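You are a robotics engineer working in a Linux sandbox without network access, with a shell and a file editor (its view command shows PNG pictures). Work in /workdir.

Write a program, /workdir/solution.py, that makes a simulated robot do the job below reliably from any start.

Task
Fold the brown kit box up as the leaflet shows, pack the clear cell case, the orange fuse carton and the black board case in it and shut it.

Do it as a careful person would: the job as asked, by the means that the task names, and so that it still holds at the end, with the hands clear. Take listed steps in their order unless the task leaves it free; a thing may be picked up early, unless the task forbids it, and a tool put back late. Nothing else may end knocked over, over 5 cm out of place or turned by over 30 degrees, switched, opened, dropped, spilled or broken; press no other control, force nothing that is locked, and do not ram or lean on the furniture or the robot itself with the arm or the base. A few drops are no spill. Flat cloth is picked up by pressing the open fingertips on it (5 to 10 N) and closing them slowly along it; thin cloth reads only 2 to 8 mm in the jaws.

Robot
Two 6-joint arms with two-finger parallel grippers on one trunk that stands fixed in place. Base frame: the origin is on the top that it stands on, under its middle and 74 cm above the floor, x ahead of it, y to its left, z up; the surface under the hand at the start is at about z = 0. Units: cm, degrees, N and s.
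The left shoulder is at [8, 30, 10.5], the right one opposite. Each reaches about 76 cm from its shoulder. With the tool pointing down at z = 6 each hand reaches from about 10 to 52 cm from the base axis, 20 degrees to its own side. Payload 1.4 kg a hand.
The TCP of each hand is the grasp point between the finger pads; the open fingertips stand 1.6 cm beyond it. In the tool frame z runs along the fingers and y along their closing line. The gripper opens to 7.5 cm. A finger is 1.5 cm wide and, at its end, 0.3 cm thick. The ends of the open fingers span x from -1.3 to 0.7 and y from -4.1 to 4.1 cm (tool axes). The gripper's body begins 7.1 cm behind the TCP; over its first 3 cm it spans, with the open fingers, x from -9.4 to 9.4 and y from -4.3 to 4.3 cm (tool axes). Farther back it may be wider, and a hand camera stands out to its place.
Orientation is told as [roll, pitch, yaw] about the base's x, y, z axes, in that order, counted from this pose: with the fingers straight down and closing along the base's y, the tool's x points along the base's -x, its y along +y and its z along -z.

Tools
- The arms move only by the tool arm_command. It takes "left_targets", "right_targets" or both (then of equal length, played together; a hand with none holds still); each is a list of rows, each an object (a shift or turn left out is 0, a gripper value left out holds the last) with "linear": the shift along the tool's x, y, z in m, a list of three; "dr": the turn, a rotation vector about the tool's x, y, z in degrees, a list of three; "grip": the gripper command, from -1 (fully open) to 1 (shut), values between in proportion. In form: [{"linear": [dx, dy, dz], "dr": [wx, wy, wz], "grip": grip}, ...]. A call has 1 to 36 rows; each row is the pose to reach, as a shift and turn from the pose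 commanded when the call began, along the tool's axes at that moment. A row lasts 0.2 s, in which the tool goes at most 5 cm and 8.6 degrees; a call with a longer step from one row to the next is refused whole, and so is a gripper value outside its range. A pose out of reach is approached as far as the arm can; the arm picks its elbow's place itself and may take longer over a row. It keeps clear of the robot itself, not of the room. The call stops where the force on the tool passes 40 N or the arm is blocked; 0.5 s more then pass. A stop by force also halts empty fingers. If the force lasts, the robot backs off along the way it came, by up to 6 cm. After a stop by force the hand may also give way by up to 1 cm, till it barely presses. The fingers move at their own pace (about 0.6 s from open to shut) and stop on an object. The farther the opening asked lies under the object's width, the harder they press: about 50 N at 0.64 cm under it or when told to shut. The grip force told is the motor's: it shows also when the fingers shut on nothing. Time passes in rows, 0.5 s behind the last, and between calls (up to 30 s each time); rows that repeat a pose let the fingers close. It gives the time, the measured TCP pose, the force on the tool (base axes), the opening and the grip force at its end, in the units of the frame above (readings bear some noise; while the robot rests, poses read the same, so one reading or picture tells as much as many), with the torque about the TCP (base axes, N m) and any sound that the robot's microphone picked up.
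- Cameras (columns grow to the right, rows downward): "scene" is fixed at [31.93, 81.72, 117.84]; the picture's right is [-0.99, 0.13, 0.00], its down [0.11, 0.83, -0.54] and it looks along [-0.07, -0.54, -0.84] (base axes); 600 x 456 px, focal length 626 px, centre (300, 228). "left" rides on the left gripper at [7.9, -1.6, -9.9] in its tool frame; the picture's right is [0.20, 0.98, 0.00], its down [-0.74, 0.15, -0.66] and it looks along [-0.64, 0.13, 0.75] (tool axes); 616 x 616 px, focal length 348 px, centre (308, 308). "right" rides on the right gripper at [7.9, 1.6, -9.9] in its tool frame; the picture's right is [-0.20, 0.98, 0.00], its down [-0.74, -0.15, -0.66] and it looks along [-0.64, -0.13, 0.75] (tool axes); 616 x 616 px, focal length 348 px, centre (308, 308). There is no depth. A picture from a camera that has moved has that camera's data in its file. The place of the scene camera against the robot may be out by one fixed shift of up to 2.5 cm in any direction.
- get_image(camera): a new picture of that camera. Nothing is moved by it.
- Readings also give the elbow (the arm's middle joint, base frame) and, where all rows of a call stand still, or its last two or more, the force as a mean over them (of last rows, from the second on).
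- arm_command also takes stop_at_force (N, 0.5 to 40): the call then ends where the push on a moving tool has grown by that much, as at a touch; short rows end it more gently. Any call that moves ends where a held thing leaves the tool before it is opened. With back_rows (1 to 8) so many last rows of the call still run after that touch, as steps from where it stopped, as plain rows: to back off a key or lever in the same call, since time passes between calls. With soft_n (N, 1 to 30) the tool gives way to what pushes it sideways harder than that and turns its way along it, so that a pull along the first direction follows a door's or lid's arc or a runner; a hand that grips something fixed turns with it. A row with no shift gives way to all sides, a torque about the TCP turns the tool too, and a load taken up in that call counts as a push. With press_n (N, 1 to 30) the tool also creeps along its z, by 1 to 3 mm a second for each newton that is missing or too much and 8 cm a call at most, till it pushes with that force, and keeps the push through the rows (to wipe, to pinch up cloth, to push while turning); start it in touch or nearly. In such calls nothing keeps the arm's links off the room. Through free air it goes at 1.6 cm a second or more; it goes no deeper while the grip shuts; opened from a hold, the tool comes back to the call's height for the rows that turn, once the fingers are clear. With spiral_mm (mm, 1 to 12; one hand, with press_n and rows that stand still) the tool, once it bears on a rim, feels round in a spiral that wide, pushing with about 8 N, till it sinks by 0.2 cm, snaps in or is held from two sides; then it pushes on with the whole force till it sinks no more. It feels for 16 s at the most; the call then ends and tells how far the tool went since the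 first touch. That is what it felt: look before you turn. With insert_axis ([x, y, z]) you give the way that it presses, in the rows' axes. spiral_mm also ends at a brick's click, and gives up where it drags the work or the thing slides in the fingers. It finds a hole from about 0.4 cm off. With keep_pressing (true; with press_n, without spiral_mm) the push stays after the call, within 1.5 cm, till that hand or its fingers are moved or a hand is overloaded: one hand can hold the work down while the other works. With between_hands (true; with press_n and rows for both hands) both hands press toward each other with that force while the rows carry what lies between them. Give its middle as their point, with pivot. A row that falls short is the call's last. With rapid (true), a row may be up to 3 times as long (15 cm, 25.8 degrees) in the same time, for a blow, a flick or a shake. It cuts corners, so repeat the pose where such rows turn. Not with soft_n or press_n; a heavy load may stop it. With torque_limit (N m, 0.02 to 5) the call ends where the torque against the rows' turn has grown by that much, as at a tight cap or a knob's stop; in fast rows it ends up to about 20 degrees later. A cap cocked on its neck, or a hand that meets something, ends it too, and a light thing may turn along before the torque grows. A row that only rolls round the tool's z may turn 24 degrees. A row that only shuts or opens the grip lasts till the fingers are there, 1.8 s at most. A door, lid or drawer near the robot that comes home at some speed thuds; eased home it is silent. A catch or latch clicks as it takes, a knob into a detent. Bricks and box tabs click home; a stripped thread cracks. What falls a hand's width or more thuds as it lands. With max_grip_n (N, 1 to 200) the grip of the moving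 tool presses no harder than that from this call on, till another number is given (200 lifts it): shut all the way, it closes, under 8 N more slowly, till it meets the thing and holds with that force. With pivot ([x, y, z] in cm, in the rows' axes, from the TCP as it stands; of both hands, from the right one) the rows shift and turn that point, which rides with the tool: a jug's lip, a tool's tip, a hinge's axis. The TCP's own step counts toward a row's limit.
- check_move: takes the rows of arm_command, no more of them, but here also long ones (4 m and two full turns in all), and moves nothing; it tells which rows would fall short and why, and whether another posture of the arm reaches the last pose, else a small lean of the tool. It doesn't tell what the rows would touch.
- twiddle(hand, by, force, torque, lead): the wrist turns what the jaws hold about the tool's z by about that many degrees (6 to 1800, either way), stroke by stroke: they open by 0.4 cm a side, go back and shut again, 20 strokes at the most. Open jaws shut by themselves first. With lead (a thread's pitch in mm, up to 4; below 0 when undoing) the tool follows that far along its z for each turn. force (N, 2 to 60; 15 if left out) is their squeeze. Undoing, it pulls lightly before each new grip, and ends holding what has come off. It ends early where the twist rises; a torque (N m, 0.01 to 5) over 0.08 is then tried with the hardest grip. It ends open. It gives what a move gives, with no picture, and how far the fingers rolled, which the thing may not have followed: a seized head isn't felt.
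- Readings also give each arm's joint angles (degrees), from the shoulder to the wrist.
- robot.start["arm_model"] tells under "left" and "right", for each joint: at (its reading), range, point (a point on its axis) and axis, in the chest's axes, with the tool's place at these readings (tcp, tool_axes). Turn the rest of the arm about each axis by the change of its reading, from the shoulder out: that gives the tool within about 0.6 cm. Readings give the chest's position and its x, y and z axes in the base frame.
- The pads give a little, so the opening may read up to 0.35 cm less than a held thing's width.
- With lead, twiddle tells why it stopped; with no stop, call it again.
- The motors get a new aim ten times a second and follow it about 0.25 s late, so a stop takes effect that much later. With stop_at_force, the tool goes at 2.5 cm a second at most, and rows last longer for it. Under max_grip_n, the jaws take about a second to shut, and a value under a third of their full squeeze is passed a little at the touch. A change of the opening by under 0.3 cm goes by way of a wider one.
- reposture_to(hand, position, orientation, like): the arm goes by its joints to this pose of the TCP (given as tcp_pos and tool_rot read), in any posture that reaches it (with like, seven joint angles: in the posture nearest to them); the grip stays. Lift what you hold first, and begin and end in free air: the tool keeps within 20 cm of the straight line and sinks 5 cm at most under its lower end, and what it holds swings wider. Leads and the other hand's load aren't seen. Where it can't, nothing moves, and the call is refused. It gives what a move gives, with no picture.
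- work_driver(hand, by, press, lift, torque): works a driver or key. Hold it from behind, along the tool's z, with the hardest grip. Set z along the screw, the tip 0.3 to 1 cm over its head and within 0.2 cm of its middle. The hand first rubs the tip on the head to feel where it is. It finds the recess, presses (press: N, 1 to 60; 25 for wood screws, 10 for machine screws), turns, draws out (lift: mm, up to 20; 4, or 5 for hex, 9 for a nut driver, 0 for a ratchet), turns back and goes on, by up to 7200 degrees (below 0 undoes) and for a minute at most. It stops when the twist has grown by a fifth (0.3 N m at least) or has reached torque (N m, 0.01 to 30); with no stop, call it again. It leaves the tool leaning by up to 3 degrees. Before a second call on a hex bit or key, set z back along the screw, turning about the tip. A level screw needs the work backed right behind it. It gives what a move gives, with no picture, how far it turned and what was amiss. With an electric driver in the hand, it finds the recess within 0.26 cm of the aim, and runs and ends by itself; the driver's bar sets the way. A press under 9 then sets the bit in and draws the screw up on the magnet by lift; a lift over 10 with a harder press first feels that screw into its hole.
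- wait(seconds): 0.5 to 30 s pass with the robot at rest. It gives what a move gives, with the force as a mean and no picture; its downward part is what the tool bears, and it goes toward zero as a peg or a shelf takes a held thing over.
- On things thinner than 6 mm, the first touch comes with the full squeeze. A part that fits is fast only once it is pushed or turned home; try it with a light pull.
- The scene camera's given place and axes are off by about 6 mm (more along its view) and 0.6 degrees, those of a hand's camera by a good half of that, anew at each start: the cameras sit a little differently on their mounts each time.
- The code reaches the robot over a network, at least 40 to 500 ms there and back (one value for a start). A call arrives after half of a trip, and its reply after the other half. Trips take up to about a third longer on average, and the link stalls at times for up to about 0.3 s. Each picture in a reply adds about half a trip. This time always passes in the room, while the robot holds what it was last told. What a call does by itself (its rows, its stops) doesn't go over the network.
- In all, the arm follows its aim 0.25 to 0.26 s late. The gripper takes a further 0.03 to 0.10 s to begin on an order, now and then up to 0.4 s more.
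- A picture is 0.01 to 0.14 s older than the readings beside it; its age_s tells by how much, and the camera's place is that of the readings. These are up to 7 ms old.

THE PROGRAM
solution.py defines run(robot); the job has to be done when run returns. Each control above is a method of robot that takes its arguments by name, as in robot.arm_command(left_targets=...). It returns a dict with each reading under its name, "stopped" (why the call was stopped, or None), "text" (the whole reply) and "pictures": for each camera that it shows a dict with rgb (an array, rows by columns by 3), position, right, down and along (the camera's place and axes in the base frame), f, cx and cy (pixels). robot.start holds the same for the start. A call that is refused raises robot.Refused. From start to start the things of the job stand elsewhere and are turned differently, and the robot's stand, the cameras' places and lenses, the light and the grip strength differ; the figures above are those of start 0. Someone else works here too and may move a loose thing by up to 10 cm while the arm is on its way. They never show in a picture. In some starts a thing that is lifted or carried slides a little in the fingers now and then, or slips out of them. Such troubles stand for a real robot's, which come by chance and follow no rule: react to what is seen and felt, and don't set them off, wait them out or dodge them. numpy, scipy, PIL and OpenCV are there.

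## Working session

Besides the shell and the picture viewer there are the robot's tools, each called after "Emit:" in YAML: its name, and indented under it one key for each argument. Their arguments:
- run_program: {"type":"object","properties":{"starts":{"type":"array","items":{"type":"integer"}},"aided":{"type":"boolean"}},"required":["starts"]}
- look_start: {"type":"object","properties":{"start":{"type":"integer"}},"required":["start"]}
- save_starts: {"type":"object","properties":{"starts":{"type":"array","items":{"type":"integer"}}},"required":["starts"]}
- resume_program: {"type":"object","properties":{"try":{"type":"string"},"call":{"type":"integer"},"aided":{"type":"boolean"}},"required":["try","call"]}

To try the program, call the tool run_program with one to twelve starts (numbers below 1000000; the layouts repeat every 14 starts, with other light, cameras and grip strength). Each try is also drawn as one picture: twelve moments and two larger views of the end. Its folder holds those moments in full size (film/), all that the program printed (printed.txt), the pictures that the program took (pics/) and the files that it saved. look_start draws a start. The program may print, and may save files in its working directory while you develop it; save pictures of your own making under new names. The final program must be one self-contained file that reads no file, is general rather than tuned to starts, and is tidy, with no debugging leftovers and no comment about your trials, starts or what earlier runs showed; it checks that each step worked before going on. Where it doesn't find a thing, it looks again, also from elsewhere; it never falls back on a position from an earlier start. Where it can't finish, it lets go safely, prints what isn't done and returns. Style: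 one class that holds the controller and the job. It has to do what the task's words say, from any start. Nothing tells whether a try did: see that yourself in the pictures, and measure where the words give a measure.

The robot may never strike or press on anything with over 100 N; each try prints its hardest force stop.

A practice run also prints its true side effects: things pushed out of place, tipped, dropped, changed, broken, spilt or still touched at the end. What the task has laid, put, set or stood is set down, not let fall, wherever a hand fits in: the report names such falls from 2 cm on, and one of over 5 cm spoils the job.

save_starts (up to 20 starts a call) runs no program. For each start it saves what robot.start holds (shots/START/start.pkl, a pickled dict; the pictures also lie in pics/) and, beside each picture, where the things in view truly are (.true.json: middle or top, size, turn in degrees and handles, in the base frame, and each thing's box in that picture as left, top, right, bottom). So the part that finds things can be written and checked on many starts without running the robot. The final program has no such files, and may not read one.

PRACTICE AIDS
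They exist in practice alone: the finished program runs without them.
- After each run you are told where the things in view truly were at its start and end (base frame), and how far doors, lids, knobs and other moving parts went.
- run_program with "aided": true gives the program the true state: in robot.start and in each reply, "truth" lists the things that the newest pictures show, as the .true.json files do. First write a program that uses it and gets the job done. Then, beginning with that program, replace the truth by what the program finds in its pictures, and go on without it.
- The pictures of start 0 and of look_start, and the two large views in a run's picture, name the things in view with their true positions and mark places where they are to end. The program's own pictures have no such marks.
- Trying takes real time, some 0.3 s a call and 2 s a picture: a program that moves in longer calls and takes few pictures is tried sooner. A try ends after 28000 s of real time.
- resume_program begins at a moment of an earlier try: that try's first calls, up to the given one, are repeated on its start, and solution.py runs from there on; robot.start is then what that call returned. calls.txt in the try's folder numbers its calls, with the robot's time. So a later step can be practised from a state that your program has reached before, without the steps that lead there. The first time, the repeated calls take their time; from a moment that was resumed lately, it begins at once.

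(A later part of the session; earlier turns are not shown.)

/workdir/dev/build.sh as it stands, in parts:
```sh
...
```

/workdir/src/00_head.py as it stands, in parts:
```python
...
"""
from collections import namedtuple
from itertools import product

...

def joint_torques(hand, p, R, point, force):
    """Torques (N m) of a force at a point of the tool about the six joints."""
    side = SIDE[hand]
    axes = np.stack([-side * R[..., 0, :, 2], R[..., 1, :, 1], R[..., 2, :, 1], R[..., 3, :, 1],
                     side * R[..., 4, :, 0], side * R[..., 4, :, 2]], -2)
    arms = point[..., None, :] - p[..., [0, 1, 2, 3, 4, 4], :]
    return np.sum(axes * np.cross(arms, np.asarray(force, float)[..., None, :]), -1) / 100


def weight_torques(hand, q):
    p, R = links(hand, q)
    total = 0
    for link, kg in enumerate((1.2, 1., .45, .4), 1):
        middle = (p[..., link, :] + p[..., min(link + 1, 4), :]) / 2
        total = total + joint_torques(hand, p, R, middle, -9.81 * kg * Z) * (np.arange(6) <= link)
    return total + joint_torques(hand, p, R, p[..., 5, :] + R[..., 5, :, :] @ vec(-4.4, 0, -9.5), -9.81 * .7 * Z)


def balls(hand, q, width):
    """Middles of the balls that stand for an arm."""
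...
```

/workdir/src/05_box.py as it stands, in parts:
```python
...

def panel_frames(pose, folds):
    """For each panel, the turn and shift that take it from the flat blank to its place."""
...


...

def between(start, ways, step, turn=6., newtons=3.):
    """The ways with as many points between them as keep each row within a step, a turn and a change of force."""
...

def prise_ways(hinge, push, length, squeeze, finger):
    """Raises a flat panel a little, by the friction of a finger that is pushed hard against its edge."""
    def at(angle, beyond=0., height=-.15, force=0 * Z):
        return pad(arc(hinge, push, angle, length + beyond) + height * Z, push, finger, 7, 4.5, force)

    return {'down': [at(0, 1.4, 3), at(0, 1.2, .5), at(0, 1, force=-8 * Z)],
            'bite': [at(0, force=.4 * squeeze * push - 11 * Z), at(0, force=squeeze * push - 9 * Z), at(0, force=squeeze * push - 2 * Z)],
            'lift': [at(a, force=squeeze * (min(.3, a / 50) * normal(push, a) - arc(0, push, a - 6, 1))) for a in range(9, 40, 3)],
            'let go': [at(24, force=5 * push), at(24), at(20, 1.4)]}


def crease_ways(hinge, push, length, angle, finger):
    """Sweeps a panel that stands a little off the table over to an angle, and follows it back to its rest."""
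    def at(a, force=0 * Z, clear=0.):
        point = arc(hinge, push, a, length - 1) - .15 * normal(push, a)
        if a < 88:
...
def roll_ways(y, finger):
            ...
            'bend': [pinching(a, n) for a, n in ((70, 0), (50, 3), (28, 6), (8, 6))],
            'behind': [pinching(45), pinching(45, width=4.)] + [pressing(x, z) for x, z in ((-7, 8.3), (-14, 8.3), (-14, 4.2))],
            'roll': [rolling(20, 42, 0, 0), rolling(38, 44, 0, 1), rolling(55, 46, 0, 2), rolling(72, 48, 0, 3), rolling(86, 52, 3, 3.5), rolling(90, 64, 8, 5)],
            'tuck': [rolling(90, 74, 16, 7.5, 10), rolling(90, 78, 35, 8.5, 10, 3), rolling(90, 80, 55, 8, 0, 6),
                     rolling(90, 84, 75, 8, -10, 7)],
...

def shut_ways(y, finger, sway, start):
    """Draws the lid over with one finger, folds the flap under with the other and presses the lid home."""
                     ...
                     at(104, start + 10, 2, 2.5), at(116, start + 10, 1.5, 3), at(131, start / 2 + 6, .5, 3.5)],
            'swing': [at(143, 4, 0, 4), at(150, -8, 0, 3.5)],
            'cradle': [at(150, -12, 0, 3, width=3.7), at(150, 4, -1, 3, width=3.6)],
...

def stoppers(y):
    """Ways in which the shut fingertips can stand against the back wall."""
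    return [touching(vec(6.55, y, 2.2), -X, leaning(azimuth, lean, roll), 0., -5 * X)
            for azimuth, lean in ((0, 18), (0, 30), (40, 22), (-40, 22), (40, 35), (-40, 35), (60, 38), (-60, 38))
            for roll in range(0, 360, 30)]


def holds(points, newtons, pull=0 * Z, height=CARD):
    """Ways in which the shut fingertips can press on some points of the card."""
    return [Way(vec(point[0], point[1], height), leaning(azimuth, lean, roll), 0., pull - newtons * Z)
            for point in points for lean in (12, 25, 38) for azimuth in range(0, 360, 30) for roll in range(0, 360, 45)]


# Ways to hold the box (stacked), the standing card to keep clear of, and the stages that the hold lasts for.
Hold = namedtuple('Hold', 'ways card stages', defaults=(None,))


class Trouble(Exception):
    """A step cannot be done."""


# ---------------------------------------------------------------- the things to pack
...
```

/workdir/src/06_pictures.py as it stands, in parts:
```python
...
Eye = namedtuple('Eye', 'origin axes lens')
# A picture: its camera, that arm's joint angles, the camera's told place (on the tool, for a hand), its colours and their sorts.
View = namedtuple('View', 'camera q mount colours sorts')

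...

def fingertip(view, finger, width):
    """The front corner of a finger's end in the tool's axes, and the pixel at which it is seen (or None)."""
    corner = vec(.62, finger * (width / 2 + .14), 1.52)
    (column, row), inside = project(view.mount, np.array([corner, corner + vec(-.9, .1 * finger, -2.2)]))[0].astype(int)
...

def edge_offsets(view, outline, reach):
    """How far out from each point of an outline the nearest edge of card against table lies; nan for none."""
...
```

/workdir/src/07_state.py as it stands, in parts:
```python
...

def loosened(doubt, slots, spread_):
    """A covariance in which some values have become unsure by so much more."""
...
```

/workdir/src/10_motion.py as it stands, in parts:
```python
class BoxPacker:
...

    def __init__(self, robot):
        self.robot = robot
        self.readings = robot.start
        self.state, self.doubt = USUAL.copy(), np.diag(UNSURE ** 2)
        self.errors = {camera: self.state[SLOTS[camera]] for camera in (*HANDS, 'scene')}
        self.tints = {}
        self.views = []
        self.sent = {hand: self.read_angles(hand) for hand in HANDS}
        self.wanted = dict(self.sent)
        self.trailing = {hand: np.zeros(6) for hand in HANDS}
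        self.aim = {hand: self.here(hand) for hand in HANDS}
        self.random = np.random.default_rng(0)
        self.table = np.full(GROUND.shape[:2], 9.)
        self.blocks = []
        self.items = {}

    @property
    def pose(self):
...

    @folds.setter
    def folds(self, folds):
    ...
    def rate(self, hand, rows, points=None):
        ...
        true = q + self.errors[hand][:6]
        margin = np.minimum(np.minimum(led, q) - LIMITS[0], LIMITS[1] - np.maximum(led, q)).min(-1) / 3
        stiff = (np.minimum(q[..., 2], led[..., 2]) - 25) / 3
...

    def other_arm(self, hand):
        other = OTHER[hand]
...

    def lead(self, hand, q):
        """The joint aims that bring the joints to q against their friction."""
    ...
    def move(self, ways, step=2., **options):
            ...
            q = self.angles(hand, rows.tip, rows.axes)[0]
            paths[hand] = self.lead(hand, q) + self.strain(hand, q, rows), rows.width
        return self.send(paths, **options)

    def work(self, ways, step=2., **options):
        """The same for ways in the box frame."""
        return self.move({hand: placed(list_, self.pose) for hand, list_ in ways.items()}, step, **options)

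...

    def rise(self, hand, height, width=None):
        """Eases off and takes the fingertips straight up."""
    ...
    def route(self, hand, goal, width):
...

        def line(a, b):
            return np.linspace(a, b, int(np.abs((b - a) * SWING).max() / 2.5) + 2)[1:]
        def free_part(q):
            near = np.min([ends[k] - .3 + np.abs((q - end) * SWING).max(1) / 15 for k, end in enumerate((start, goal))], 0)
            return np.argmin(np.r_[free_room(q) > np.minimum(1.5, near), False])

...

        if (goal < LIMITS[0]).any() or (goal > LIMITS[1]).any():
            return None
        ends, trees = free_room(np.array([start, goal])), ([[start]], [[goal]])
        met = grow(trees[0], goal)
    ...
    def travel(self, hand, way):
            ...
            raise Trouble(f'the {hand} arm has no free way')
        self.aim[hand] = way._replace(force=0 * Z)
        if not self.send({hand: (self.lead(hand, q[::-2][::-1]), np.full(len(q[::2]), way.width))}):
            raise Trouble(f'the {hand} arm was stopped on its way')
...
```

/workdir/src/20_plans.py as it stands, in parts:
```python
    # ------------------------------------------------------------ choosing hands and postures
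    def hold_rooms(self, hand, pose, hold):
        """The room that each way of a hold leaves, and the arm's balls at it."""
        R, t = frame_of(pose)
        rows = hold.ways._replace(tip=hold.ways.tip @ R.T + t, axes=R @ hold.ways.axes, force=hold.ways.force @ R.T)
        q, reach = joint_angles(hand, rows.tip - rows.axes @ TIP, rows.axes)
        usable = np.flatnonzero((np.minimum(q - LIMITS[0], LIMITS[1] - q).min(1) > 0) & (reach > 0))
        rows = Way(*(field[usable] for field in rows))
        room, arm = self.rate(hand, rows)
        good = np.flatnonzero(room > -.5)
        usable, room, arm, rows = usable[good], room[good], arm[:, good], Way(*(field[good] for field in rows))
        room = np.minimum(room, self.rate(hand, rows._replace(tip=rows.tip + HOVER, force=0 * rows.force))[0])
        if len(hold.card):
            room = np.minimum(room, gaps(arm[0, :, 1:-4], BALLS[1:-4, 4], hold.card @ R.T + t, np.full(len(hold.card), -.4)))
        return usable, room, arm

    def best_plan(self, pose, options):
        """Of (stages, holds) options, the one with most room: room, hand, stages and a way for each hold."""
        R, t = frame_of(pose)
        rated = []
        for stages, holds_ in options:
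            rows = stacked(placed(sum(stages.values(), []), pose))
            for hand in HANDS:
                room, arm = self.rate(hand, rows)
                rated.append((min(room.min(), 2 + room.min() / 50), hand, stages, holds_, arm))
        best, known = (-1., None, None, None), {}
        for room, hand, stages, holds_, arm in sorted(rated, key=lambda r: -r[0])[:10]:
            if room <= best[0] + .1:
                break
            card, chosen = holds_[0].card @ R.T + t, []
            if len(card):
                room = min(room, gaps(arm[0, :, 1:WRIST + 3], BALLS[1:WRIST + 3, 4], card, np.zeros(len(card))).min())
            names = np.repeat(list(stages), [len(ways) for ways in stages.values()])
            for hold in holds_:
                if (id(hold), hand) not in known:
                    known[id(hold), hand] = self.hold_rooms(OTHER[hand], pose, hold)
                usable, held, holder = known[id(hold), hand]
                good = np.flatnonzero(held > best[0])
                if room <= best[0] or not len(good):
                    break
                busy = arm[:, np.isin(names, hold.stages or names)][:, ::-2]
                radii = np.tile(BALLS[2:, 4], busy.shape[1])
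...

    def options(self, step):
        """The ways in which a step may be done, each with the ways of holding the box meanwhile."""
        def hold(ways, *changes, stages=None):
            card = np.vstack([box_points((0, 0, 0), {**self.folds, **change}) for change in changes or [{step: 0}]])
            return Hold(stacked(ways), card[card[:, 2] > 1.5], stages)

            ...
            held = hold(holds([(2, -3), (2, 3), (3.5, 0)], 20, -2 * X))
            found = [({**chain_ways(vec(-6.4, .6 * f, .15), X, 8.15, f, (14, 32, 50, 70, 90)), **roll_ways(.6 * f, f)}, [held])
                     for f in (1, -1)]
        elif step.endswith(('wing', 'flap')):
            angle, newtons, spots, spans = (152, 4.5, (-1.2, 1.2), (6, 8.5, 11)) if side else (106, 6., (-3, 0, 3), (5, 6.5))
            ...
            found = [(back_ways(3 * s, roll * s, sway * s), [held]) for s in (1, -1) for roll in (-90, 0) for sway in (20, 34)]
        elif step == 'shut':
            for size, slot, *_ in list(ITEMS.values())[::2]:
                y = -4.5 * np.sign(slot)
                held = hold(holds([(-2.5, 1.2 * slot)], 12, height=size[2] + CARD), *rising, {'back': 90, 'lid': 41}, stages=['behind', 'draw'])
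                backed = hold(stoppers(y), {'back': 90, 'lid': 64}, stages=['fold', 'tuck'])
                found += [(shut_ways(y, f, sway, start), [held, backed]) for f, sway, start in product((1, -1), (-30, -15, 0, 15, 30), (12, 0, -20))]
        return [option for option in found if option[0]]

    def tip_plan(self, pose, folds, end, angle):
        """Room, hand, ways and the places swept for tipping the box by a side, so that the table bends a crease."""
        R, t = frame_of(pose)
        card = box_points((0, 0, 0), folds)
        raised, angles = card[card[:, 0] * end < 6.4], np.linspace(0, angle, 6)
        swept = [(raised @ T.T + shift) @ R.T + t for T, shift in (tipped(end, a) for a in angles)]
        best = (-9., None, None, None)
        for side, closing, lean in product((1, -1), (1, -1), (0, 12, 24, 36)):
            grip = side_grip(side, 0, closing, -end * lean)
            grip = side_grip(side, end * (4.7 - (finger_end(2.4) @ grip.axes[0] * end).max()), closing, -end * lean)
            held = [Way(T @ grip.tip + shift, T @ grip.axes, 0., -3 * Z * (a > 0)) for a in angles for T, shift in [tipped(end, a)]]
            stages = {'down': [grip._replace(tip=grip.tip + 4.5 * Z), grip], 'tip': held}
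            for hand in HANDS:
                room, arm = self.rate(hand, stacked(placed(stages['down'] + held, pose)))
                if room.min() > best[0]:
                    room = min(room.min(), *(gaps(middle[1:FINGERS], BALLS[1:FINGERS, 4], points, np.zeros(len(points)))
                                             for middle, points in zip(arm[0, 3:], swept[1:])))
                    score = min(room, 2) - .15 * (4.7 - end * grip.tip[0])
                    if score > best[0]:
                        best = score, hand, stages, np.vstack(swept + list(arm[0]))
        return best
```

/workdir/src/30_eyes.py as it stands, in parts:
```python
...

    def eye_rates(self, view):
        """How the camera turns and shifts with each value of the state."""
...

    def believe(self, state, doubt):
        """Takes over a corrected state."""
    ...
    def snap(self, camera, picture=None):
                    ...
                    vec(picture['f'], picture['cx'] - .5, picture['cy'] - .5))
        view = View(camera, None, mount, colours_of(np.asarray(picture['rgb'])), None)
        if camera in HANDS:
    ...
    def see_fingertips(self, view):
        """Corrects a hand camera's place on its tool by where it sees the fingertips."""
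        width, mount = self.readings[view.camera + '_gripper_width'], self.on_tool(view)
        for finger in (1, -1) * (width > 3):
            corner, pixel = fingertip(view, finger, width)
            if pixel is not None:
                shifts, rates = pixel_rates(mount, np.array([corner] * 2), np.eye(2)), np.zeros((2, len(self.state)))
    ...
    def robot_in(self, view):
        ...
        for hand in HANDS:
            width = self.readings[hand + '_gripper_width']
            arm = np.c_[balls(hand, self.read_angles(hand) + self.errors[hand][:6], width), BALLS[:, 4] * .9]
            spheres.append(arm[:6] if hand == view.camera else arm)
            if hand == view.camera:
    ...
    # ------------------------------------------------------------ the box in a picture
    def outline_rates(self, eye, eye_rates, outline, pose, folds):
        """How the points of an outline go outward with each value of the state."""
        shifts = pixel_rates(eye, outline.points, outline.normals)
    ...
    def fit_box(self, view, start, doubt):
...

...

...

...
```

```bash
cd /workdir; cp -r src /tmp/src_ctx10
python3 - <<'E'
import re
def sub(f,a,b,n=1):
    s=open(f).read(); assert s.count(a)>=1,(f,a); s=s.replace(a,b) if n==0 else s.replace(a,b,n); open(f,'w').write(s)
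f='src/00_head.py'
sub(f,'''from collections import namedtuple
''','''import re
from collections import namedtuple
from contextlib import suppress
''')
sub(f,'''def joint_torques(hand, p, R, point, force):
    """Torques (N m) of a force at a point of the tool about the six joints."""
    side = SIDE[hand]
    axes = np.stack([-side * R[..., 0, :, 2], R[..., 1, :, 1], R[..., 2, :, 1], R[..., 3, :, 1],
                     side * R[..., 4, :, 0], side * R[..., 4, :, 2]], -2)
    arms = point[..., None, :] - p[..., [0, 1, 2, 3, 4, 4], :]
    return np.sum(axes * np.cross(arms, np.asarray(force, float)[..., None, :]), -1) / 100
''','''def within_limits(q):
    """Degrees between joint angles and the nearest limit."""
    return np.minimum(q - LIMITS[0], LIMITS[1] - q).min(-1)


def joint_lines(hand, p, R):
    """A point and the direction of each joint's axis."""
    side = SIDE[hand]
    axes = [-side * R[..., 0, :, 2], R[..., 1, :, 1], R[..., 2, :, 1], R[..., 3, :, 1], side * R[..., 4, :, 0], side * R[..., 4, :, 2]]
    return p[..., [0, 1, 2, 3, 4, 4], :], np.stack(axes, -2)


def joint_torques(hand, p, R, point, force):
    """Torques (N m) of a force at a point of the tool about the six joints."""
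    pivots, axes = joint_lines(hand, p, R)
    return np.sum(axes * np.cross(point[..., None, :] - pivots, np.asarray(force, float)[..., None, :]), -1) / 100
''')
sub(f,'''def weight_torques(hand, q):
    p, R = links(hand, q)
    total = 0
    for link, kg in enumerate((1.2, 1., .45, .4), 1):
        middle = (p[..., link, :] + p[..., min(link + 1, 4), :]) / 2
        total = total + joint_torques(hand, p, R, middle, -9.81 * kg * Z) * (np.arange(6) <= link)
    return total + joint_torques(hand, p, R, p[..., 5, :] + R[..., 5, :, :] @ vec(-4.4, 0, -9.5), -9.81 * .7 * Z)
''','''def weight_torques(hand, q):
    """Torques (N m) of the links' weights about the six joints."""
    p, R = links(hand, q)
    pivots, axes = joint_lines(hand, p, R)
    gripper = p[..., 5:, :] + R[..., 5:, :, :] @ vec(-4.4, 0, -9.5)
    middles = np.concatenate([(p[..., 1:5, :] + p[..., [2, 3, 4, 4], :]) / 2, gripper], -2)
    borne = np.triu(np.ones((6, 5)), -1) * vec(1.2, 1, .45, .4, .7)
    moments = borne @ middles - borne.sum(1)[:, None] * pivots
    return .0981 * (axes[..., 1] * moments[..., 0] - axes[..., 0] * moments[..., 1])
''')
f='src/05_box.py'
s=open(f).read(); a=s.index('def prise_ways'); b=s.index('def crease_ways')
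s=s[:a]+'''def prise_ways(hinge, push, length, squeeze, finger):
    """Raises a flat panel a little, by the friction of a finger that is pushed hard against its edge."""
    def at(angle, beyond=0., height=-.15, force=0 * Z):
        return pad(arc(hinge, push, angle, length + beyond) + height * Z, push, finger, 7, 4.5, force)

    def lifting(a):
        return at(a, 0, -.12, (1.2 + min(4.5, .3 * a)) * normal(push, a) - arc(0, push, a, squeeze))

    return {'down': [at(0, 1.4, 3), at(0, 1.1, .5), at(0, .9, force=-6 * Z)],
            'bite': [at(0, force=squeeze * push - 6 * Z)],
            'lift': [at(0, force=squeeze * push)] + [lifting(a) for a in (5, 10, 15, 20, 25)],
            'let go': [at(25), at(25, 1.4)]}


'''+s[b:]
open(f,'w').write(s)
sub(f,'''            'behind': [pinching(45), pinching(45, width=4.)] + [pressing(x, z) for x, z in ((-7, 8.3), (-14, 8.3), (-14, 4.2))],
            'roll': [rolling(20, 42, 0, 0), rolling(38, 44, 0, 1), rolling(55, 46, 0, 2), rolling(72, 48, 0, 3), rolling(86, 52, 3, 3.5), rolling(90, 64, 8, 5)],
''','''            'leave': [pinching(45), pinching(45, width=4.), pressing(-7, 8.3)],
            'behind': [pressing(-14, 8.3), pressing(-14, 4.2)],
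            'roll': [rolling(20, 42, 0, 0), rolling(38, 44, 0, 1), rolling(55, 46, 0, 2), rolling(72, 48, 0, 3),
                     rolling(86, 52, 3, 3.5), rolling(90, 64, 8, 5)],
''')
s=open(f).read(); a=s.index('def shut_ways'); b=s.index("            'swing': [at(143")
s=s[:a]+'''def shut_ways(y, finger, sway, start, angle):
    """Draws the lid over from an angle with one finger, folds the flap under with the other and presses the lid home."""
    def at(a, lean, forward=0., down=0., shift=0 * Z, width=6.8):
        point = lid_end(y, a) - np.interp(a, (50, 130), (1.8, 2.2)) * arc(0, -X, max(a, 90 + lean), 1) - .2 * normal(-X, a)
        return pad(point + shift, -X, finger, -lean, width, -forward * X - down * Z, sway)

    draw = [(47, start), (62, start + 3, 1, -.5), (75, start + 8, 1.5), (90, start + 10, 2, 1),
            (104, start + 10, 2, 2.5), (116, start + 10, 1.5, 3), (131, start / 2 + 6, .5, 3.5)]
    draw = [row for row in draw if row[0] > angle - 8]
    above = np.interp(angle, (47, 90), (5, 3))
    return {'behind': [at(angle - 5, draw[0][1], shift=2 * X + above * Z), at(angle - 5, draw[0][1], shift=1.5 * X)],
            'draw': [at(*row) for row in draw],
'''+s[b:]
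a=s.index('def stoppers'); b=s.index('# Ways to hold the box')
s=s[:a]+'''def stoppers(y):
    """Ways (stacked) in which the shut fingertips can stand against the back wall."""
    return stacked([touching(vec(6.55, y, 2.2), -X, leaning(azimuth, lean, roll), 0., -5 * X)
                    for azimuth, lean in ((0, 18), (0, 30), (40, 22), (-40, 22), (40, 35), (-40, 35), (60, 38), (-60, 38))
                    for roll in range(0, 360, 30)])


def holds(points, newtons, pull=0 * Z, height=CARD):
    """Ways (stacked) in which the shut fingertips can press on some points of the card."""
    axes = leaning(*np.array(list(product(range(0, 360, 30), (12, 25, 38), range(0, 360, 45)))).T)
    tips = np.repeat([(point[0], point[1], height) for point in points], len(axes), 0)
    return Way(tips, np.tile(axes, (len(points), 1, 1)), 0 * tips[:, 0], 0 * tips + pull - newtons * Z, 0 * tips[:, 0])


def eased(way, shift=0 * Z):
    """A way without its force, shifted."""
    return way._replace(tip=way.tip + shift, force=0 * Z)


'''+s[b:]
s=s.replace('''class Trouble(Exception):''','''# Poses of the box near which both arms have room for a step, when the table is free on the robot's left.
STATIONS = {'left side': [(21, 19, 135)], 'right side': [(18, 14, 150)],
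            'right back ear': [(22, 16, 135)], 'right front ear': [(17, 12, 140)],
            'left front ear': [(19, 16, 135), (29, 26, 100)], 'left back ear': [(24, 20, 150), (29, 26, 60)],
            'front crease': [(20, 5, 75)], 'front': [(20, 5, 75)], 'back crease': [(20, 5, 75), (17, 12, 30)],
            'left wing': [(17, 12, 30)], 'right wing': [(23, 30, -50), (23, 22, -110)], 'flap': [(22, 16, -105)],
            'back': [(24, 12, -105)], 'pack': [(19, 11, -60), (19, 4, 15)], 'shut': [(19, 11, -60), (19, 4, 15)]}
BENCH, BENCH_RADIUS = vec(23, 15, 0), 30.                 # the room that the box needs on its way between them


def outcomes(step):
    """The folds that a step should leave, and then others that it may leave."""
    side, kind = step.split()[0], step.split()[-1]
    creases, *angles = {
        'side': ((step, side + ' front ear', side + ' back ear'), (89, -25, -25), (68, 0, 0), (35, 0, 0), (4, 0, 0)),
        'ear': ((step, side + ' side'), (90, 89), (50, 89), (15, 89), (-25, 89)),
        'crease': ((side,), (12,), (2,)),
        'front': (('front', 'rim', 'inner'), (89, 84, 96), (60, 50, 50), (55, 45, 0), (50, 0, 0), (20, 45, 0), (10, 0, 0)),
        'wing': ((step, 'back'), (97, 12), (72, 12), (45, 12), (10, 12)),
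        'flap': ((step, 'back'), (68, 12), (95, 12), (40, 12), (10, 12)),
        'back': (('back',), (47,), (30,), (12,)),
        'shut': (('back', 'lid', 'flap'), (88, 92, 88), (88, 70, 75), (70, 55, 75), (51, 51, 75), (47, 0, 70))}[kind]
    return [dict(zip(creases, folds)) for folds in angles]


class Trouble(Exception):''')
open(f,'w').write(s)

f='src/06_pictures.py'
sub(f,'''# A picture: its camera, that arm's joint angles, the camera's told place (on the tool, for a hand), its colours and their sorts.
View = namedtuple('View', 'camera q mount colours sorts')''','''# A picture: its camera, that arm's joint angles and opening, the camera's told place (on the tool, for a hand),
# its colours and their sorts.
View = namedtuple('View', 'camera q width mount colours sorts')''')
sub(f,'def fingertip(view, finger, width):','def fingertip(view, finger):')
sub(f,'finger * (width / 2 + .14)','finger * (view.width / 2 + .14)')
sub(f,'''def edge_offsets(''','''def blur_of(eye, outline):
    """Pixels by which the points of an outline may be off."""
    return np.hypot(.6, .06 * eye.lens[0] / outline.depths)


def edge_offsets(''')
f='src/07_state.py'
sub(f,'''def loosened(doubt, slots, spread_):''','''def error_rates(hand, q, point):
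    """How the tool turns (three rows) and a point of it shifts (three more) with each error of an arm and of a camera there."""
    p, R = links(hand, q)
    (pivots, axes), tool, none = joint_lines(hand, p, R), R[5].T, np.zeros((3, 3))
    turns = np.vstack([axes, axes * weight_torques(hand, q)[:, None], np.eye(3), none, tool, tool, none])
    shifts = np.radians(np.cross(turns, point - np.vstack([pivots] * 2 + [p[0]] * 6 + [p[5]] * 3 + [point] * 6)))
    shifts[15:18], shifts[24:] = np.eye(3), tool
    return np.c_[turns, shifts].T


def fold_slots(creases):
    return [SLOTS['folds'].start + CREASES.index(name) for name in creases]


def loosened(doubt, slots, spread_):''')
E
python3 - <<'E'
exec(open('/workdir/src/00_head.py').read()); q=np.random.RandomState(0).uniform(0,90,(5,6)); a=weight_torques('left',q)
exec(open('/tmp/src_ctx10/00_head.py').read()); print(np.abs(a-weight_torques('left',q)).max())
E
```

```text
3.552713678800501e-15
```

```bash
cd /workdir; python3 - <<'E'
def sub(f,a,b,n=1):
    s=open(f).read(); assert s.count(a)>=1,(f,a); s=s.replace(a,b) if n==0 else s.replace(a,b,n); open(f,'w').write(s)
def cut(f,a,b,new):
    s=open(f).read(); i=s.index(a); j=s.index(b,i) if b else len(s); open(f,'w').write(s[:i]+new+s[j:])
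f='src/10_motion.py'
cut(f,'    def __init__','    @property','''    def __init__(self, robot):
        self.robot, self.readings, self.clicks = robot, robot.start, 0
        self.random = np.random.default_rng(0)
        self.state, self.doubt = USUAL.copy(), np.diag(UNSURE ** 2)
        self.errors = {camera: self.state[SLOTS[camera]] for camera in (*HANDS, 'scene')}
        self.sent = {hand: self.read_angles(hand) for hand in HANDS}       # the joint aims that the robot has
        self.wanted = dict(self.sent)                                      # the joint angles that they are to bring
        self.aim = {hand: self.here(hand) for hand in HANDS}               # the same as ways
        self.trailing = {hand: np.zeros(6) for hand in HANDS}
        self.unsettled = set(HANDS)
        self.tints, self.last_views, self.views = {}, {}, []
        self.table = np.full(GROUND.shape[:2], 9.)                         # cm inside the table's edge
        self.blocks, self.items, self.packed = [], {}, []
        self.mirror = 1                                                    # -1 where the table is free on the right

''')
cut(f,'    @folds.setter','    # -----','''    def expect(self, folds, spread_=6.):
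        """Takes some creases to stand at about these angles."""
        slots = fold_slots(folds)
        self.state[slots] = list(folds.values())
        self.doubt[slots] = self.doubt[:, slots] = 0
        self.doubt = loosened(self.doubt, slots, spread_)

    def loosen(self, spread_):
        """Takes the box to have been moved a little."""
        raised = fold_slots(name for name, angle in self.folds.items() if abs(angle) > 5)
        self.doubt = loosened(loosened(self.doubt, SLOTS['pose'], spread_), raised, 1.5)

''')
sub(f,"margin = np.minimum(np.minimum(led, q) - LIMITS[0], LIMITS[1] - np.maximum(led, q)).min(-1) / 3","margin = np.minimum(within_limits(led), within_limits(q)) / 3")
cut(f,'    def other_arm','    def lead','''    def free_room(self, hand, q, width, points):
        """The room that an arm has in free air, also from the other arm."""
        other, true = OTHER[hand], q + self.errors[hand][:6]
        others = balls(other, np.array([self.wanted[other], self.sent[other]]), self.aim[other].width).reshape(-1, 3)
        middle = balls(hand, true, width)
        return np.min([self.room(hand, true, width, points), middle[:, -2:, 2].min(1) - 2,
                       gaps(middle, BALLS[:, 4], others, np.tile(BALLS[:, 4], 2)) - 1], 0)

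    def obstacles(self, but=None):
        """Points on the standing parts of the box and on the things to pack."""
        points = [item_points(name, pose) for name, pose in self.items.items() if name != but]
        if but != 'box':
            points.append(box_points(self.pose, self.folds))
        points = np.vstack([np.zeros((0, 3))] + points)
        return points[points[:, 2] > .8]

    # ------------------------------------------------------------ moving
    def call(self, control, **arguments):
        try:
            self.readings = control(**arguments)
        except self.robot.Refused as refusal:
            raise Trouble(f'a move was refused ({refusal})') from refusal
        self.clicks += self.readings['text'].count('click')

    def pause(self, seconds):
        self.call(self.robot.wait, seconds=seconds)

    def rows_for(self, hand, path):
        """A path of joint angles and openings, with as many points between as the robot's rows need."""
        path = np.vstack([np.r_[self.sent[hand], path[0, 6]], path])
        path[1:, :6] = np.clip(path[1:, :6], LIMITS[0] + .7, LIMITS[1] - .7)
        p, R = links(hand, path[:, :6])
        steps = np.linalg.norm(np.diff(p[:, 5], axis=0), axis=1) / 4.2
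        turns = np.linalg.norm(spin_of(inverse(R[:-1, 5]) @ R[1:, 5]), axis=1) / 7.5
        counts = np.ceil(np.maximum(np.maximum(steps, turns), .1)).astype(int)
        at = np.concatenate([k + np.arange(1, n + 1) / n for k, n in enumerate(counts)])
        return np.array([np.interp(at, np.arange(len(path)), column) for column in path.T]).T

    def targets_for(self, hand, rows):
        p0, R0 = (field[5] for field in links(hand, self.sent[hand]))
        p, R = (field[:, 5] for field in links(hand, rows[:, :6]))
        return [{'linear': shift.tolist(), 'dr': turn.tolist(), 'grip': float(np.clip(1 - 2 * width / OPEN, -1, 1))}
                for shift, turn, width in zip((p - p0) @ R0 / 100, spin_of(R0.T @ R), rows[:, 6])]

    def send(self, paths, **options):
        """Plays paths of joint angles and openings for one or both hands."""
        while paths:
            paths = {hand: self.rows_for(hand, path) for hand, path in paths.items()}
            count = min(max(map(len, paths.values())), 22)
            rows = {hand: path[np.minimum(np.arange(count), len(path) - 1)] for hand, path in paths.items()}
            self.call(self.robot.arm_command, **{hand + '_targets': self.targets_for(hand, rows[hand]) for hand in rows}, **options)
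            self.sent.update({hand: rows[hand][-1, :6] for hand in rows})
            stop = self.readings['stopped'] or 'out of reach' in self.readings['text'] and 'a pose was out of reach'
            if stop:
                self.sent.update({hand: self.read_angles(hand) for hand in rows})
                self.unsettled.update(HANDS)
                if 'left the tool' not in stop:
                    for hand in rows:
                        self.wanted[hand], self.aim[hand] = self.sent[hand], self.here(hand)
                    raise Trouble(stop)
                count = int(re.search(r'row (\\d+)', stop)[1]) - 1
            paths = {hand: path[min(count, len(path) - 1):] for hand, path in paths.items() if stop or count < len(path)}

''')
sub(f,"paths[hand] = self.lead(hand, q) + self.strain(hand, q, rows), rows.width\n        return self.send(paths, **options)","paths[hand] = np.c_[self.lead(hand, q) + self.strain(hand, q, rows), rows.width]\n        self.send(paths, **options)")
sub(f,"        return self.move({hand: placed(list_","        self.move({hand: placed(list_")
cut(f,'    def rise(','        def line(a, b)','''    def rise(self, hand, height):
        """Eases off and takes the fingertips straight up."""
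        now = eased(self.aim[hand])
        self.move({hand: [now, eased(now, max(height - now.tip[2], 0) * Z)]})

    def route(self, hand, goal, width):
        """Joint angles that lead to the goal through free air, or None."""
        points, start = self.obstacles(), self.wanted[hand]

''')
sub(f,"np.r_[free_room(q) > np","np.r_[self.free_room(hand, q, width, points) > np")
sub(f,"        if (goal < LIMITS[0]).any() or (goal > LIMITS[1]).any():","        if within_limits(goal) < 0:")
sub(f,"ends, trees = free_room(np.array([start, goal])),","ends, trees = self.free_room(hand, np.array([start, goal]), width, points),")
cut(f,'        self.aim[hand] = way._replace(force=0 * Z)\n        if not self.send',None,'''        self.aim[hand], q = eased(way), q[::-2][::-1]
        self.send({hand: np.c_[self.lead(hand, q), np.full(len(q), way.width)]})

    def settle(self, hand):
        """Gives the arm its place anew in so many words, for all other moves only count from the last."""
        q = self.wanted[hand] + np.where(self.wanted[hand] > LIMITS.mean(0), -2, 2)
        p, R = links(hand, q)
        angles = Rotation.from_matrix(R[5] @ DOWN).as_euler('xyz', degrees=True)
        self.call(self.robot.reposture_to, hand=hand, position=p[5].tolist(), orientation=angles.tolist(),
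                  like=np.insert(q, 2, 0).tolist())
        self.sent[hand] = self.wanted[hand] = q
        self.aim[hand] = self.way_at(hand, q, self.aim[hand].width)
        self.unsettled.discard(hand)

    def park(self, hand, needed=None):
        """Folds an arm up over its base, turned away from the places that are needed."""
        def room(q):
            return min(gaps(balls(hand, q, OPEN)[2:], BALLS[2:, 4], needed, np.full(len(needed), 4.)), self.room(hand, q, OPEN), 3)

        q = PARKED if needed is None else max((PARKED + vec(turn, 0, 0, 0, 0, 0) for turn in (0, -30, 30, -60, -90)), key=room)
        if np.abs(self.wanted[hand] - q).max() > 5:
            self.travel(hand, self.way_at(hand, q, self.aim[hand].width))
        if hand in self.unsettled:
            self.settle(hand)

    def park_both(self):
        with suppress(Trouble):
            self.park(HANDS[0])
        for hand in HANDS[::-1]:
            self.park(hand)

    def let_go(self):
        """Has both hands ease off, open where they hold something, and lift clear."""
        for hand in HANDS:
            now, width = eased(self.aim[hand]), self.readings[hand + '_gripper_width']
            if self.readings[hand + '_gripper_force'] > 3 and width > .1:
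                now = now._replace(width=min(width + 1.2, OPEN))
            with suppress(Trouble):
                self.move({hand: [now] * 2}, 1.)
                self.rise(hand, max(7, min(now.tip[2] + 3, 13)))

''')

f='src/20_plans.py'
cut(f,'    def hold_rooms','    def options','''    def hold_rooms(self, hand, pose, hold):
        """The usable ways of a hold, the room that each leaves, and the arm's balls at it."""
        R, t = frame_of(pose)
        rows = hold.ways._replace(tip=hold.ways.tip @ R.T + t, axes=R @ hold.ways.axes, force=hold.ways.force @ R.T)
        q, reach = joint_angles(hand, rows.tip - rows.axes @ TIP, rows.axes)
        usable = np.flatnonzero((within_limits(q) > 0) & (reach > 0))
        rows = chosen(rows, usable)
        room, arm = self.rate(hand, rows, self.obstacles('box'))
        good = np.flatnonzero(room > -.5)
        usable, room, arm, rows = usable[good], room[good], arm[:, good], chosen(rows, good)
        room = np.minimum(room, self.rate(hand, rows._replace(tip=rows.tip + HOVER, force=0 * rows.force))[0])
        if len(hold.card):
            room = np.minimum(room, gaps(arm[0, :, 1:-4], BALLS[1:-4, 4], hold.card @ R.T + t, np.full(len(hold.card), -.4)))
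        return usable, room, arm

    def best_plan(self, pose, options):
        """Of some options, the plan with most room at a pose of the box."""
        R, t = frame_of(pose)
        rated, things = [], self.obstacles('box')
        for option in options:
            room, arm = self.rate(option.hand, stacked(placed(sum(option.stages.values(), []), pose)), things)
            rated.append((min(room.min(), 2 + room.min() / 50), option, arm))
        best, known = NO_PLAN, {}
        for room, (hand, stages, holds_), arm in sorted(rated, key=lambda r: -r[0])[:10]:
            if room <= best.room + .1:
                break
            card, ways = holds_[0].card @ R.T + t, []
            if len(card):
                room = min(room, gaps(arm[0, :, 1:WRIST + 3], BALLS[1:WRIST + 3, 4], card, np.zeros(len(card))).min())
            names = np.repeat(list(stages), [len(stage) for stage in stages.values()])
            for hold in holds_:
                if (id(hold), hand) not in known:
                    known[id(hold), hand] = self.hold_rooms(OTHER[hand], pose, hold)
                usable, held, holder = known[id(hold), hand]
                good = np.flatnonzero(held > best.room)
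                if room <= best.room or not len(good):
                    break
                busy = arm[:, np.isin(names, hold.stages or names)][:, ::-2]
                radii = np.tile(BALLS[2:, 4], busy.shape[1])
                apart = np.min([gaps(holder[k, good, 2:], BALLS[2:, 4], busy[k, :, 2:].reshape(-1, 3), radii) for k in (0, 1)], 0)
                scores = np.minimum(np.minimum(held[good], apart - 1), 2) - 1.5 * (1 + hold.ways.axes[usable[good], 2, 2])
                room = min(room, scores.max())
                ways.append(chosen(hold.ways, usable[good[scores.argmax()]]))
            if room > best.room and len(ways) == len(holds_):
                best = Plan(room, hand, stages, ways)
        return best

    def reach_room(self, option, poses):
        """The room that some of an option's ways leave at each pose of the box; -9 where there is next to none."""
        hand, ways = option.hand, sum(option.stages.values(), [])
        room, alive = np.full(len(poses), 9.), np.arange(len(poses))
        keys = [ways[k] for k in np.unique(np.linspace(0, len(ways) - 1, 9).round().astype(int))]
        for way in keys[::4]:
            if len(alive):
                rows = riding(way, poses[alive])
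                q, reach = joint_angles(hand, rows.tip - rows.axes @ TIP, rows.axes)
                alive = alive[(within_limits(q - self.errors[hand][:6]) > 0) & (reach > 0)]
        for way in keys[::2] + keys[1::2]:
            if len(alive):
                room[alive] = np.minimum(room[alive], self.rate(hand, riding(way, poses[alive]))[0])
                alive = alive[room[alive] > .3]
        return np.where(np.isin(np.arange(len(poses)), alive), room, -9)

    def mirrored(self, step):
        """A step's name as it is on this table."""
        return ' '.join(OTHER.get(word, word) for word in step.split()) if self.mirror < 0 else step

    def is_flat(self):
        """Whether the box has no side yet by which it could be turned."""
        return max(self.folds[hand + ' side'] for hand in HANDS) < 55

    def stations(self, step):
        """Poses to which the box might be brought for a step, the present one first, and how unwelcome each is."""
        now, flip = self.pose, vec(1, self.mirror, self.mirror)
        if self.is_flat():
            usual = (BENCH + now[2] * Z * self.mirror)[None] * flip
            poses = list(product(np.arange(13., 40, 1.5), np.arange(-36., 37, 1.5), [now[2]]))
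        else:
            usual = np.array(STATIONS[self.mirrored(step)]) * flip
            near = np.array(list(product(range(-2, 3), repeat=3))) * vec(1.5, 1.5, 7.5)
            poses = np.vstack([*(usual[:, None] + near), list(product(range(14, 39, 2), range(-36, 37, 3), range(-180, 180, 15)))])
        poses = np.vstack([now, poses])
        costs = distance(poses[:, None], usual).min(1) / (30 if self.is_flat() else 15) + distance(poses, now) / 100
        costs[0] -= .35
        return poses, costs

    def station(self, step, options, plan_at):
        """The worth of the best pose of the box for one of a step's options, and that pose (or None)."""
        poses, costs = self.stations(step)
        card, things = box_points((0, 0, 0), self.folds)[::2], self.obstacles('box') * vec(1, 1, 0)
        best = (-9., None)
        for part in np.split(np.argsort(costs), (70, 300, 1000, 3000)):
            if not len(part) or best[0] > 1.2 - costs[part[0]]:
                break
            part = part[(self.table_room(card, poses[part], things, OVERHANG) > 1.2) | (part == 0)]
            rooms = np.array([self.reach_room(option, poses[part]) for option in options])
            hopes = np.minimum(rooms.max(0), 1.5) - costs[part]
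            for _ in range(12):
                if not len(part) or hopes.max() < best[0] + .1:
                    break
                k = hopes.argmax()
                room = plan_at(poses[part[k]], [options[i] for i in np.flatnonzero(rooms[:, k] > 0)]).room
                if room > .3 and min(room, 1.5) - costs[part[k]] > best[0]:
                    best = min(room, 1.5) - costs[part[k]], poses[part[k]]
                apart = distance(poses[part], poses[part[k]]) / 5
                hopes -= np.where(apart == 0, 9, np.clip(1.5 - room, .1, 1) * np.maximum(1.5 - apart, 0))
        return best

    def bring(self, step, options, plan_at):
        """Brings the box to where there is room for a step, and gives the plan for it there."""
        for attempt in range(4):
            pose = self.station(step, options, plan_at)[1]
            if pose is None:
                break
            self.shift_box(pose, 2.2 - .4 * attempt)
            plan = plan_at(self.pose, options)
            if plan.room > .3 - .15 * attempt:
                return plan
        raise Trouble('the arms have no room')

''')
sub(f,"return Hold(stacked(ways), card","return Hold(ways, card")
sub(f,'''            found = [({**chain_ways(vec(-6.4, .6 * f, .15), X, 8.15, f, (14, 32, 50, 70, 90)), **roll_ways(.6 * f, f)}, [held])
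                     for f in (1, -1)]
''','''            for f in (1, -1):
                stages = {**chain_ways(vec(-6.4, .6 * f, .15), X, 8.15, f, (14, 32, 50, 70, 90)), **roll_ways(.6 * f, f)}
                found.append((dict(list(stages.items())[list(stages).index('behind') * (self.folds['rim'] > 25):]), [held]))
''')
sub(f,'''        elif step == 'shut':
            for size''','''        elif step == 'shut':
            angle = np.clip(self.folds['back'] + self.folds['lid'] - 10, 47, 90)
            for size''')
cut(f,"                held = hold(holds([(-2.5, 1.2 * slot)]",None,'''                held = hold(holds([(-2.5, 1.2 * slot)], 12, height=size[2] + CARD), *rising, {'back': 90, 'lid': 41},
                            stages=['behind', 'draw'])
                backed = hold(stoppers(y), {'back': 90, 'lid': 64}, stages=['fold', 'tuck'])
                found += [(shut_ways(y, f, sway, start, angle), [held, backed])
                          for f, sway, start in product((1, -1), (-30, -15, 0, 15, 30), (12, 0, -20))]
        return [Option(hand, *option) for option in found if option[0] for hand in HANDS]

    def tip_options(self, end, angle):
        """The ways of tipping the box by a side over its front or back crease, each with the card that is lifted."""
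        card, tilts = box_points((0, 0, 0), self.folds), [tipped(end, a) for a in np.linspace(0, angle, 6)]
        lifted, found = [card[card[:, 0] * end < 6.4] @ T.T + shift for T, shift in tilts], []
        for side, closing, lean in product((1, -1), (1, -1), (0, 12, 24, 36)):
            grip = side_grip(side, 0, closing, -end * lean)
            grip = side_grip(side, end * (4.7 - (finger_end(2.4) @ grip.axes[0] * end).max()), closing, -end * lean)
            held = [Way(T @ grip.tip + shift, T @ grip.axes, 0., -3 * Z * (k > 0)) for k, (T, shift) in enumerate(tilts)]
            found += [Option(hand, {'down': [eased(grip, 4.5 * Z), grip], 'tip': held}, lifted) for hand in HANDS]
        return found

    def tip_plan(self, pose, options):
        """The best of these at a pose of the box; in place of holds it has the points that the other arm must keep off."""
        R, t = frame_of(pose)
        best = NO_PLAN
        for hand, stages, lifted in options:
            room, arm = self.rate(hand, stacked(placed(stages['down'] + stages['tip'], pose)), self.obstacles('box'))
            if room.min() > best.room:
                swept = [points @ R.T + t for points in lifted]
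                room = min(room.min(), 2, *(gaps(middle[1:FINGERS], BALLS[1:FINGERS, 4], points, np.zeros(len(points)))
                                            for middle, points in zip(arm[0, 3:], swept[1:])))
                room -= .15 * (4.7 - abs(stages['down'][1].tip[0]))
                if room > best.room:
                    best = Plan(room, hand, stages, np.vstack(swept + list(arm[0])))
        return best

''')
f='src/05_box.py'
sub(f,'''def between(start''','''def chosen(rows, index):
    """Some rows of arrays that belong together."""
    return type(rows)(*(field[index] for field in rows))


def between(start''')
sub(f,'''Hold = namedtuple('Hold', 'ways card stages', defaults=(None,))
''','''Hold = namedtuple('Hold', 'ways card stages', defaults=(None,))
# A way to do a step: the working hand, its ways stage by stage, and the other hand's holds.
Option = namedtuple('Option', 'hand stages holds')
# An option with the room that it leaves and with one way for each hold.
Plan = namedtuple('Plan', 'room hand stages holds')
NO_PLAN = Plan(-1., None, None, None)
''')
sub(f,'''between them
''','''between them
OVERHANG = 6.                                             # how far flat card may stand out over the table's edge
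''')
sub(f,'''def panel_frames(''','''def distance(a, b):
    """How far two poses lie apart; four degrees count as a cm."""
    return np.linalg.norm((a - b)[..., :2], axis=-1) + np.abs(wrap((a - b)[..., 2])) / 4


def panel_frames(''')

f='src/30_eyes.py'
cut(f,'    def eye_rates','    def believe','''    def eye_rates(self, view, eye):
        """How the camera turns and shifts with each value of the state."""
        rates = np.zeros((6, len(self.state)))
        rates[:, SLOTS['shake']] = np.eye(6)
        rates[:, SLOTS[view.camera]] = error_rates(view.camera, view.q, eye.origin) if view.camera in HANDS else np.eye(6)
        return rates

''')
cut(f,"        view = View(camera, None, mount","        shown = ",'''        view = View(camera, None, None, mount, colours_of(np.asarray(picture['rgb'])), None)
        if camera in HANDS:
            q = self.read_angles(camera)
            tcp, R = (field[5] for field in links(camera, q))
            view = view._replace(q=q, width=self.readings[camera + '_gripper_width'],
                                 mount=Eye(R.T @ (mount.origin - tcp), R.T @ mount.axes, mount.lens))
            self.last_views[camera] = view
            if view.width > 3 and self.readings[camera + '_gripper_force'] < 3:
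                self.see_fingertips(view)
''')
sub(f,'''        width, mount = self.readings[view.camera + '_gripper_width'], self.on_tool(view)
        for finger in (1, -1) * (width > 3):
            corner, pixel = fingertip(view, finger, width)
''','''        mount = self.on_tool(view)
        for finger in (1, -1):
            corner, pixel = fingertip(view, finger)
''')
sub(f,'''            width = self.readings[hand + '_gripper_width']
            arm = np.c_[balls(hand, self.read_angles(hand) + self.errors[hand][:6], width), BALLS[:, 4] * .9]
''','''            q, width = (view.q, view.width) if hand == view.camera else (self.read_angles(hand), self.aim[hand].width)
            arm = np.c_[balls(hand, q + self.errors[hand][:6], width), BALLS[:, 4] * .9]
''')
sub(f,"    def outline_rates(self, eye, eye_rates, outline, pose, folds):","    def outline_rates(self, view, eye, outline, pose, folds):")
sub(f,"shifts] @ eye_rates","shifts] @ self.eye_rates(view, eye)")
sub(f,"eye_rates, change, after, reach = self.eye_rates(view), 0 * start, doubt, 70","change, after, reach = 0 * start, doubt, 70")
sub(f,'''            rates = self.outline_rates(eye, eye_rates, outline, *box)
            noises = np.hypot(.6, .06 * eye.lens[0] / outline.depths)
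''','''            rates, noises = self.outline_rates(view, eye, outline, *box), blur_of(eye, outline)
''')
cut(f,'    def search_box','    def on_ground','''    def fit_guesses(self, view, pose, spread_, guesses):
        """The best fit near a pose, with the folds as they are believed to be or as in one of some guesses."""
        fits = []
        for folds in ({}, *guesses):
            start = self.state.copy()
            start[SLOTS['pose']], start[fold_slots(folds)] = pose, list(folds.values())
            fit = self.fit_box(view, start, loosened(self.doubt, SLOTS['pose'], spread_))
            fits.append((fit.right - fit.wrong - 6 * bool(folds), fit))
        return max(fits, key=lambda rated: rated[0])[1]

    def accept(self, view, fit):
        self.believe(fit.state, fit.doubt)
        if view.camera == 'scene':
            self.doubt = loosened(self.doubt, SLOTS['pose'], vec(.3, .3, .6))

    def see_box(self, view, guesses=()):
        """Corrects the box by a picture. Tells whether it lies about where it was believed to; None if too little shows."""
        fit = self.fit_guesses(view, self.pose, vec(.05, .05, .1), guesses)
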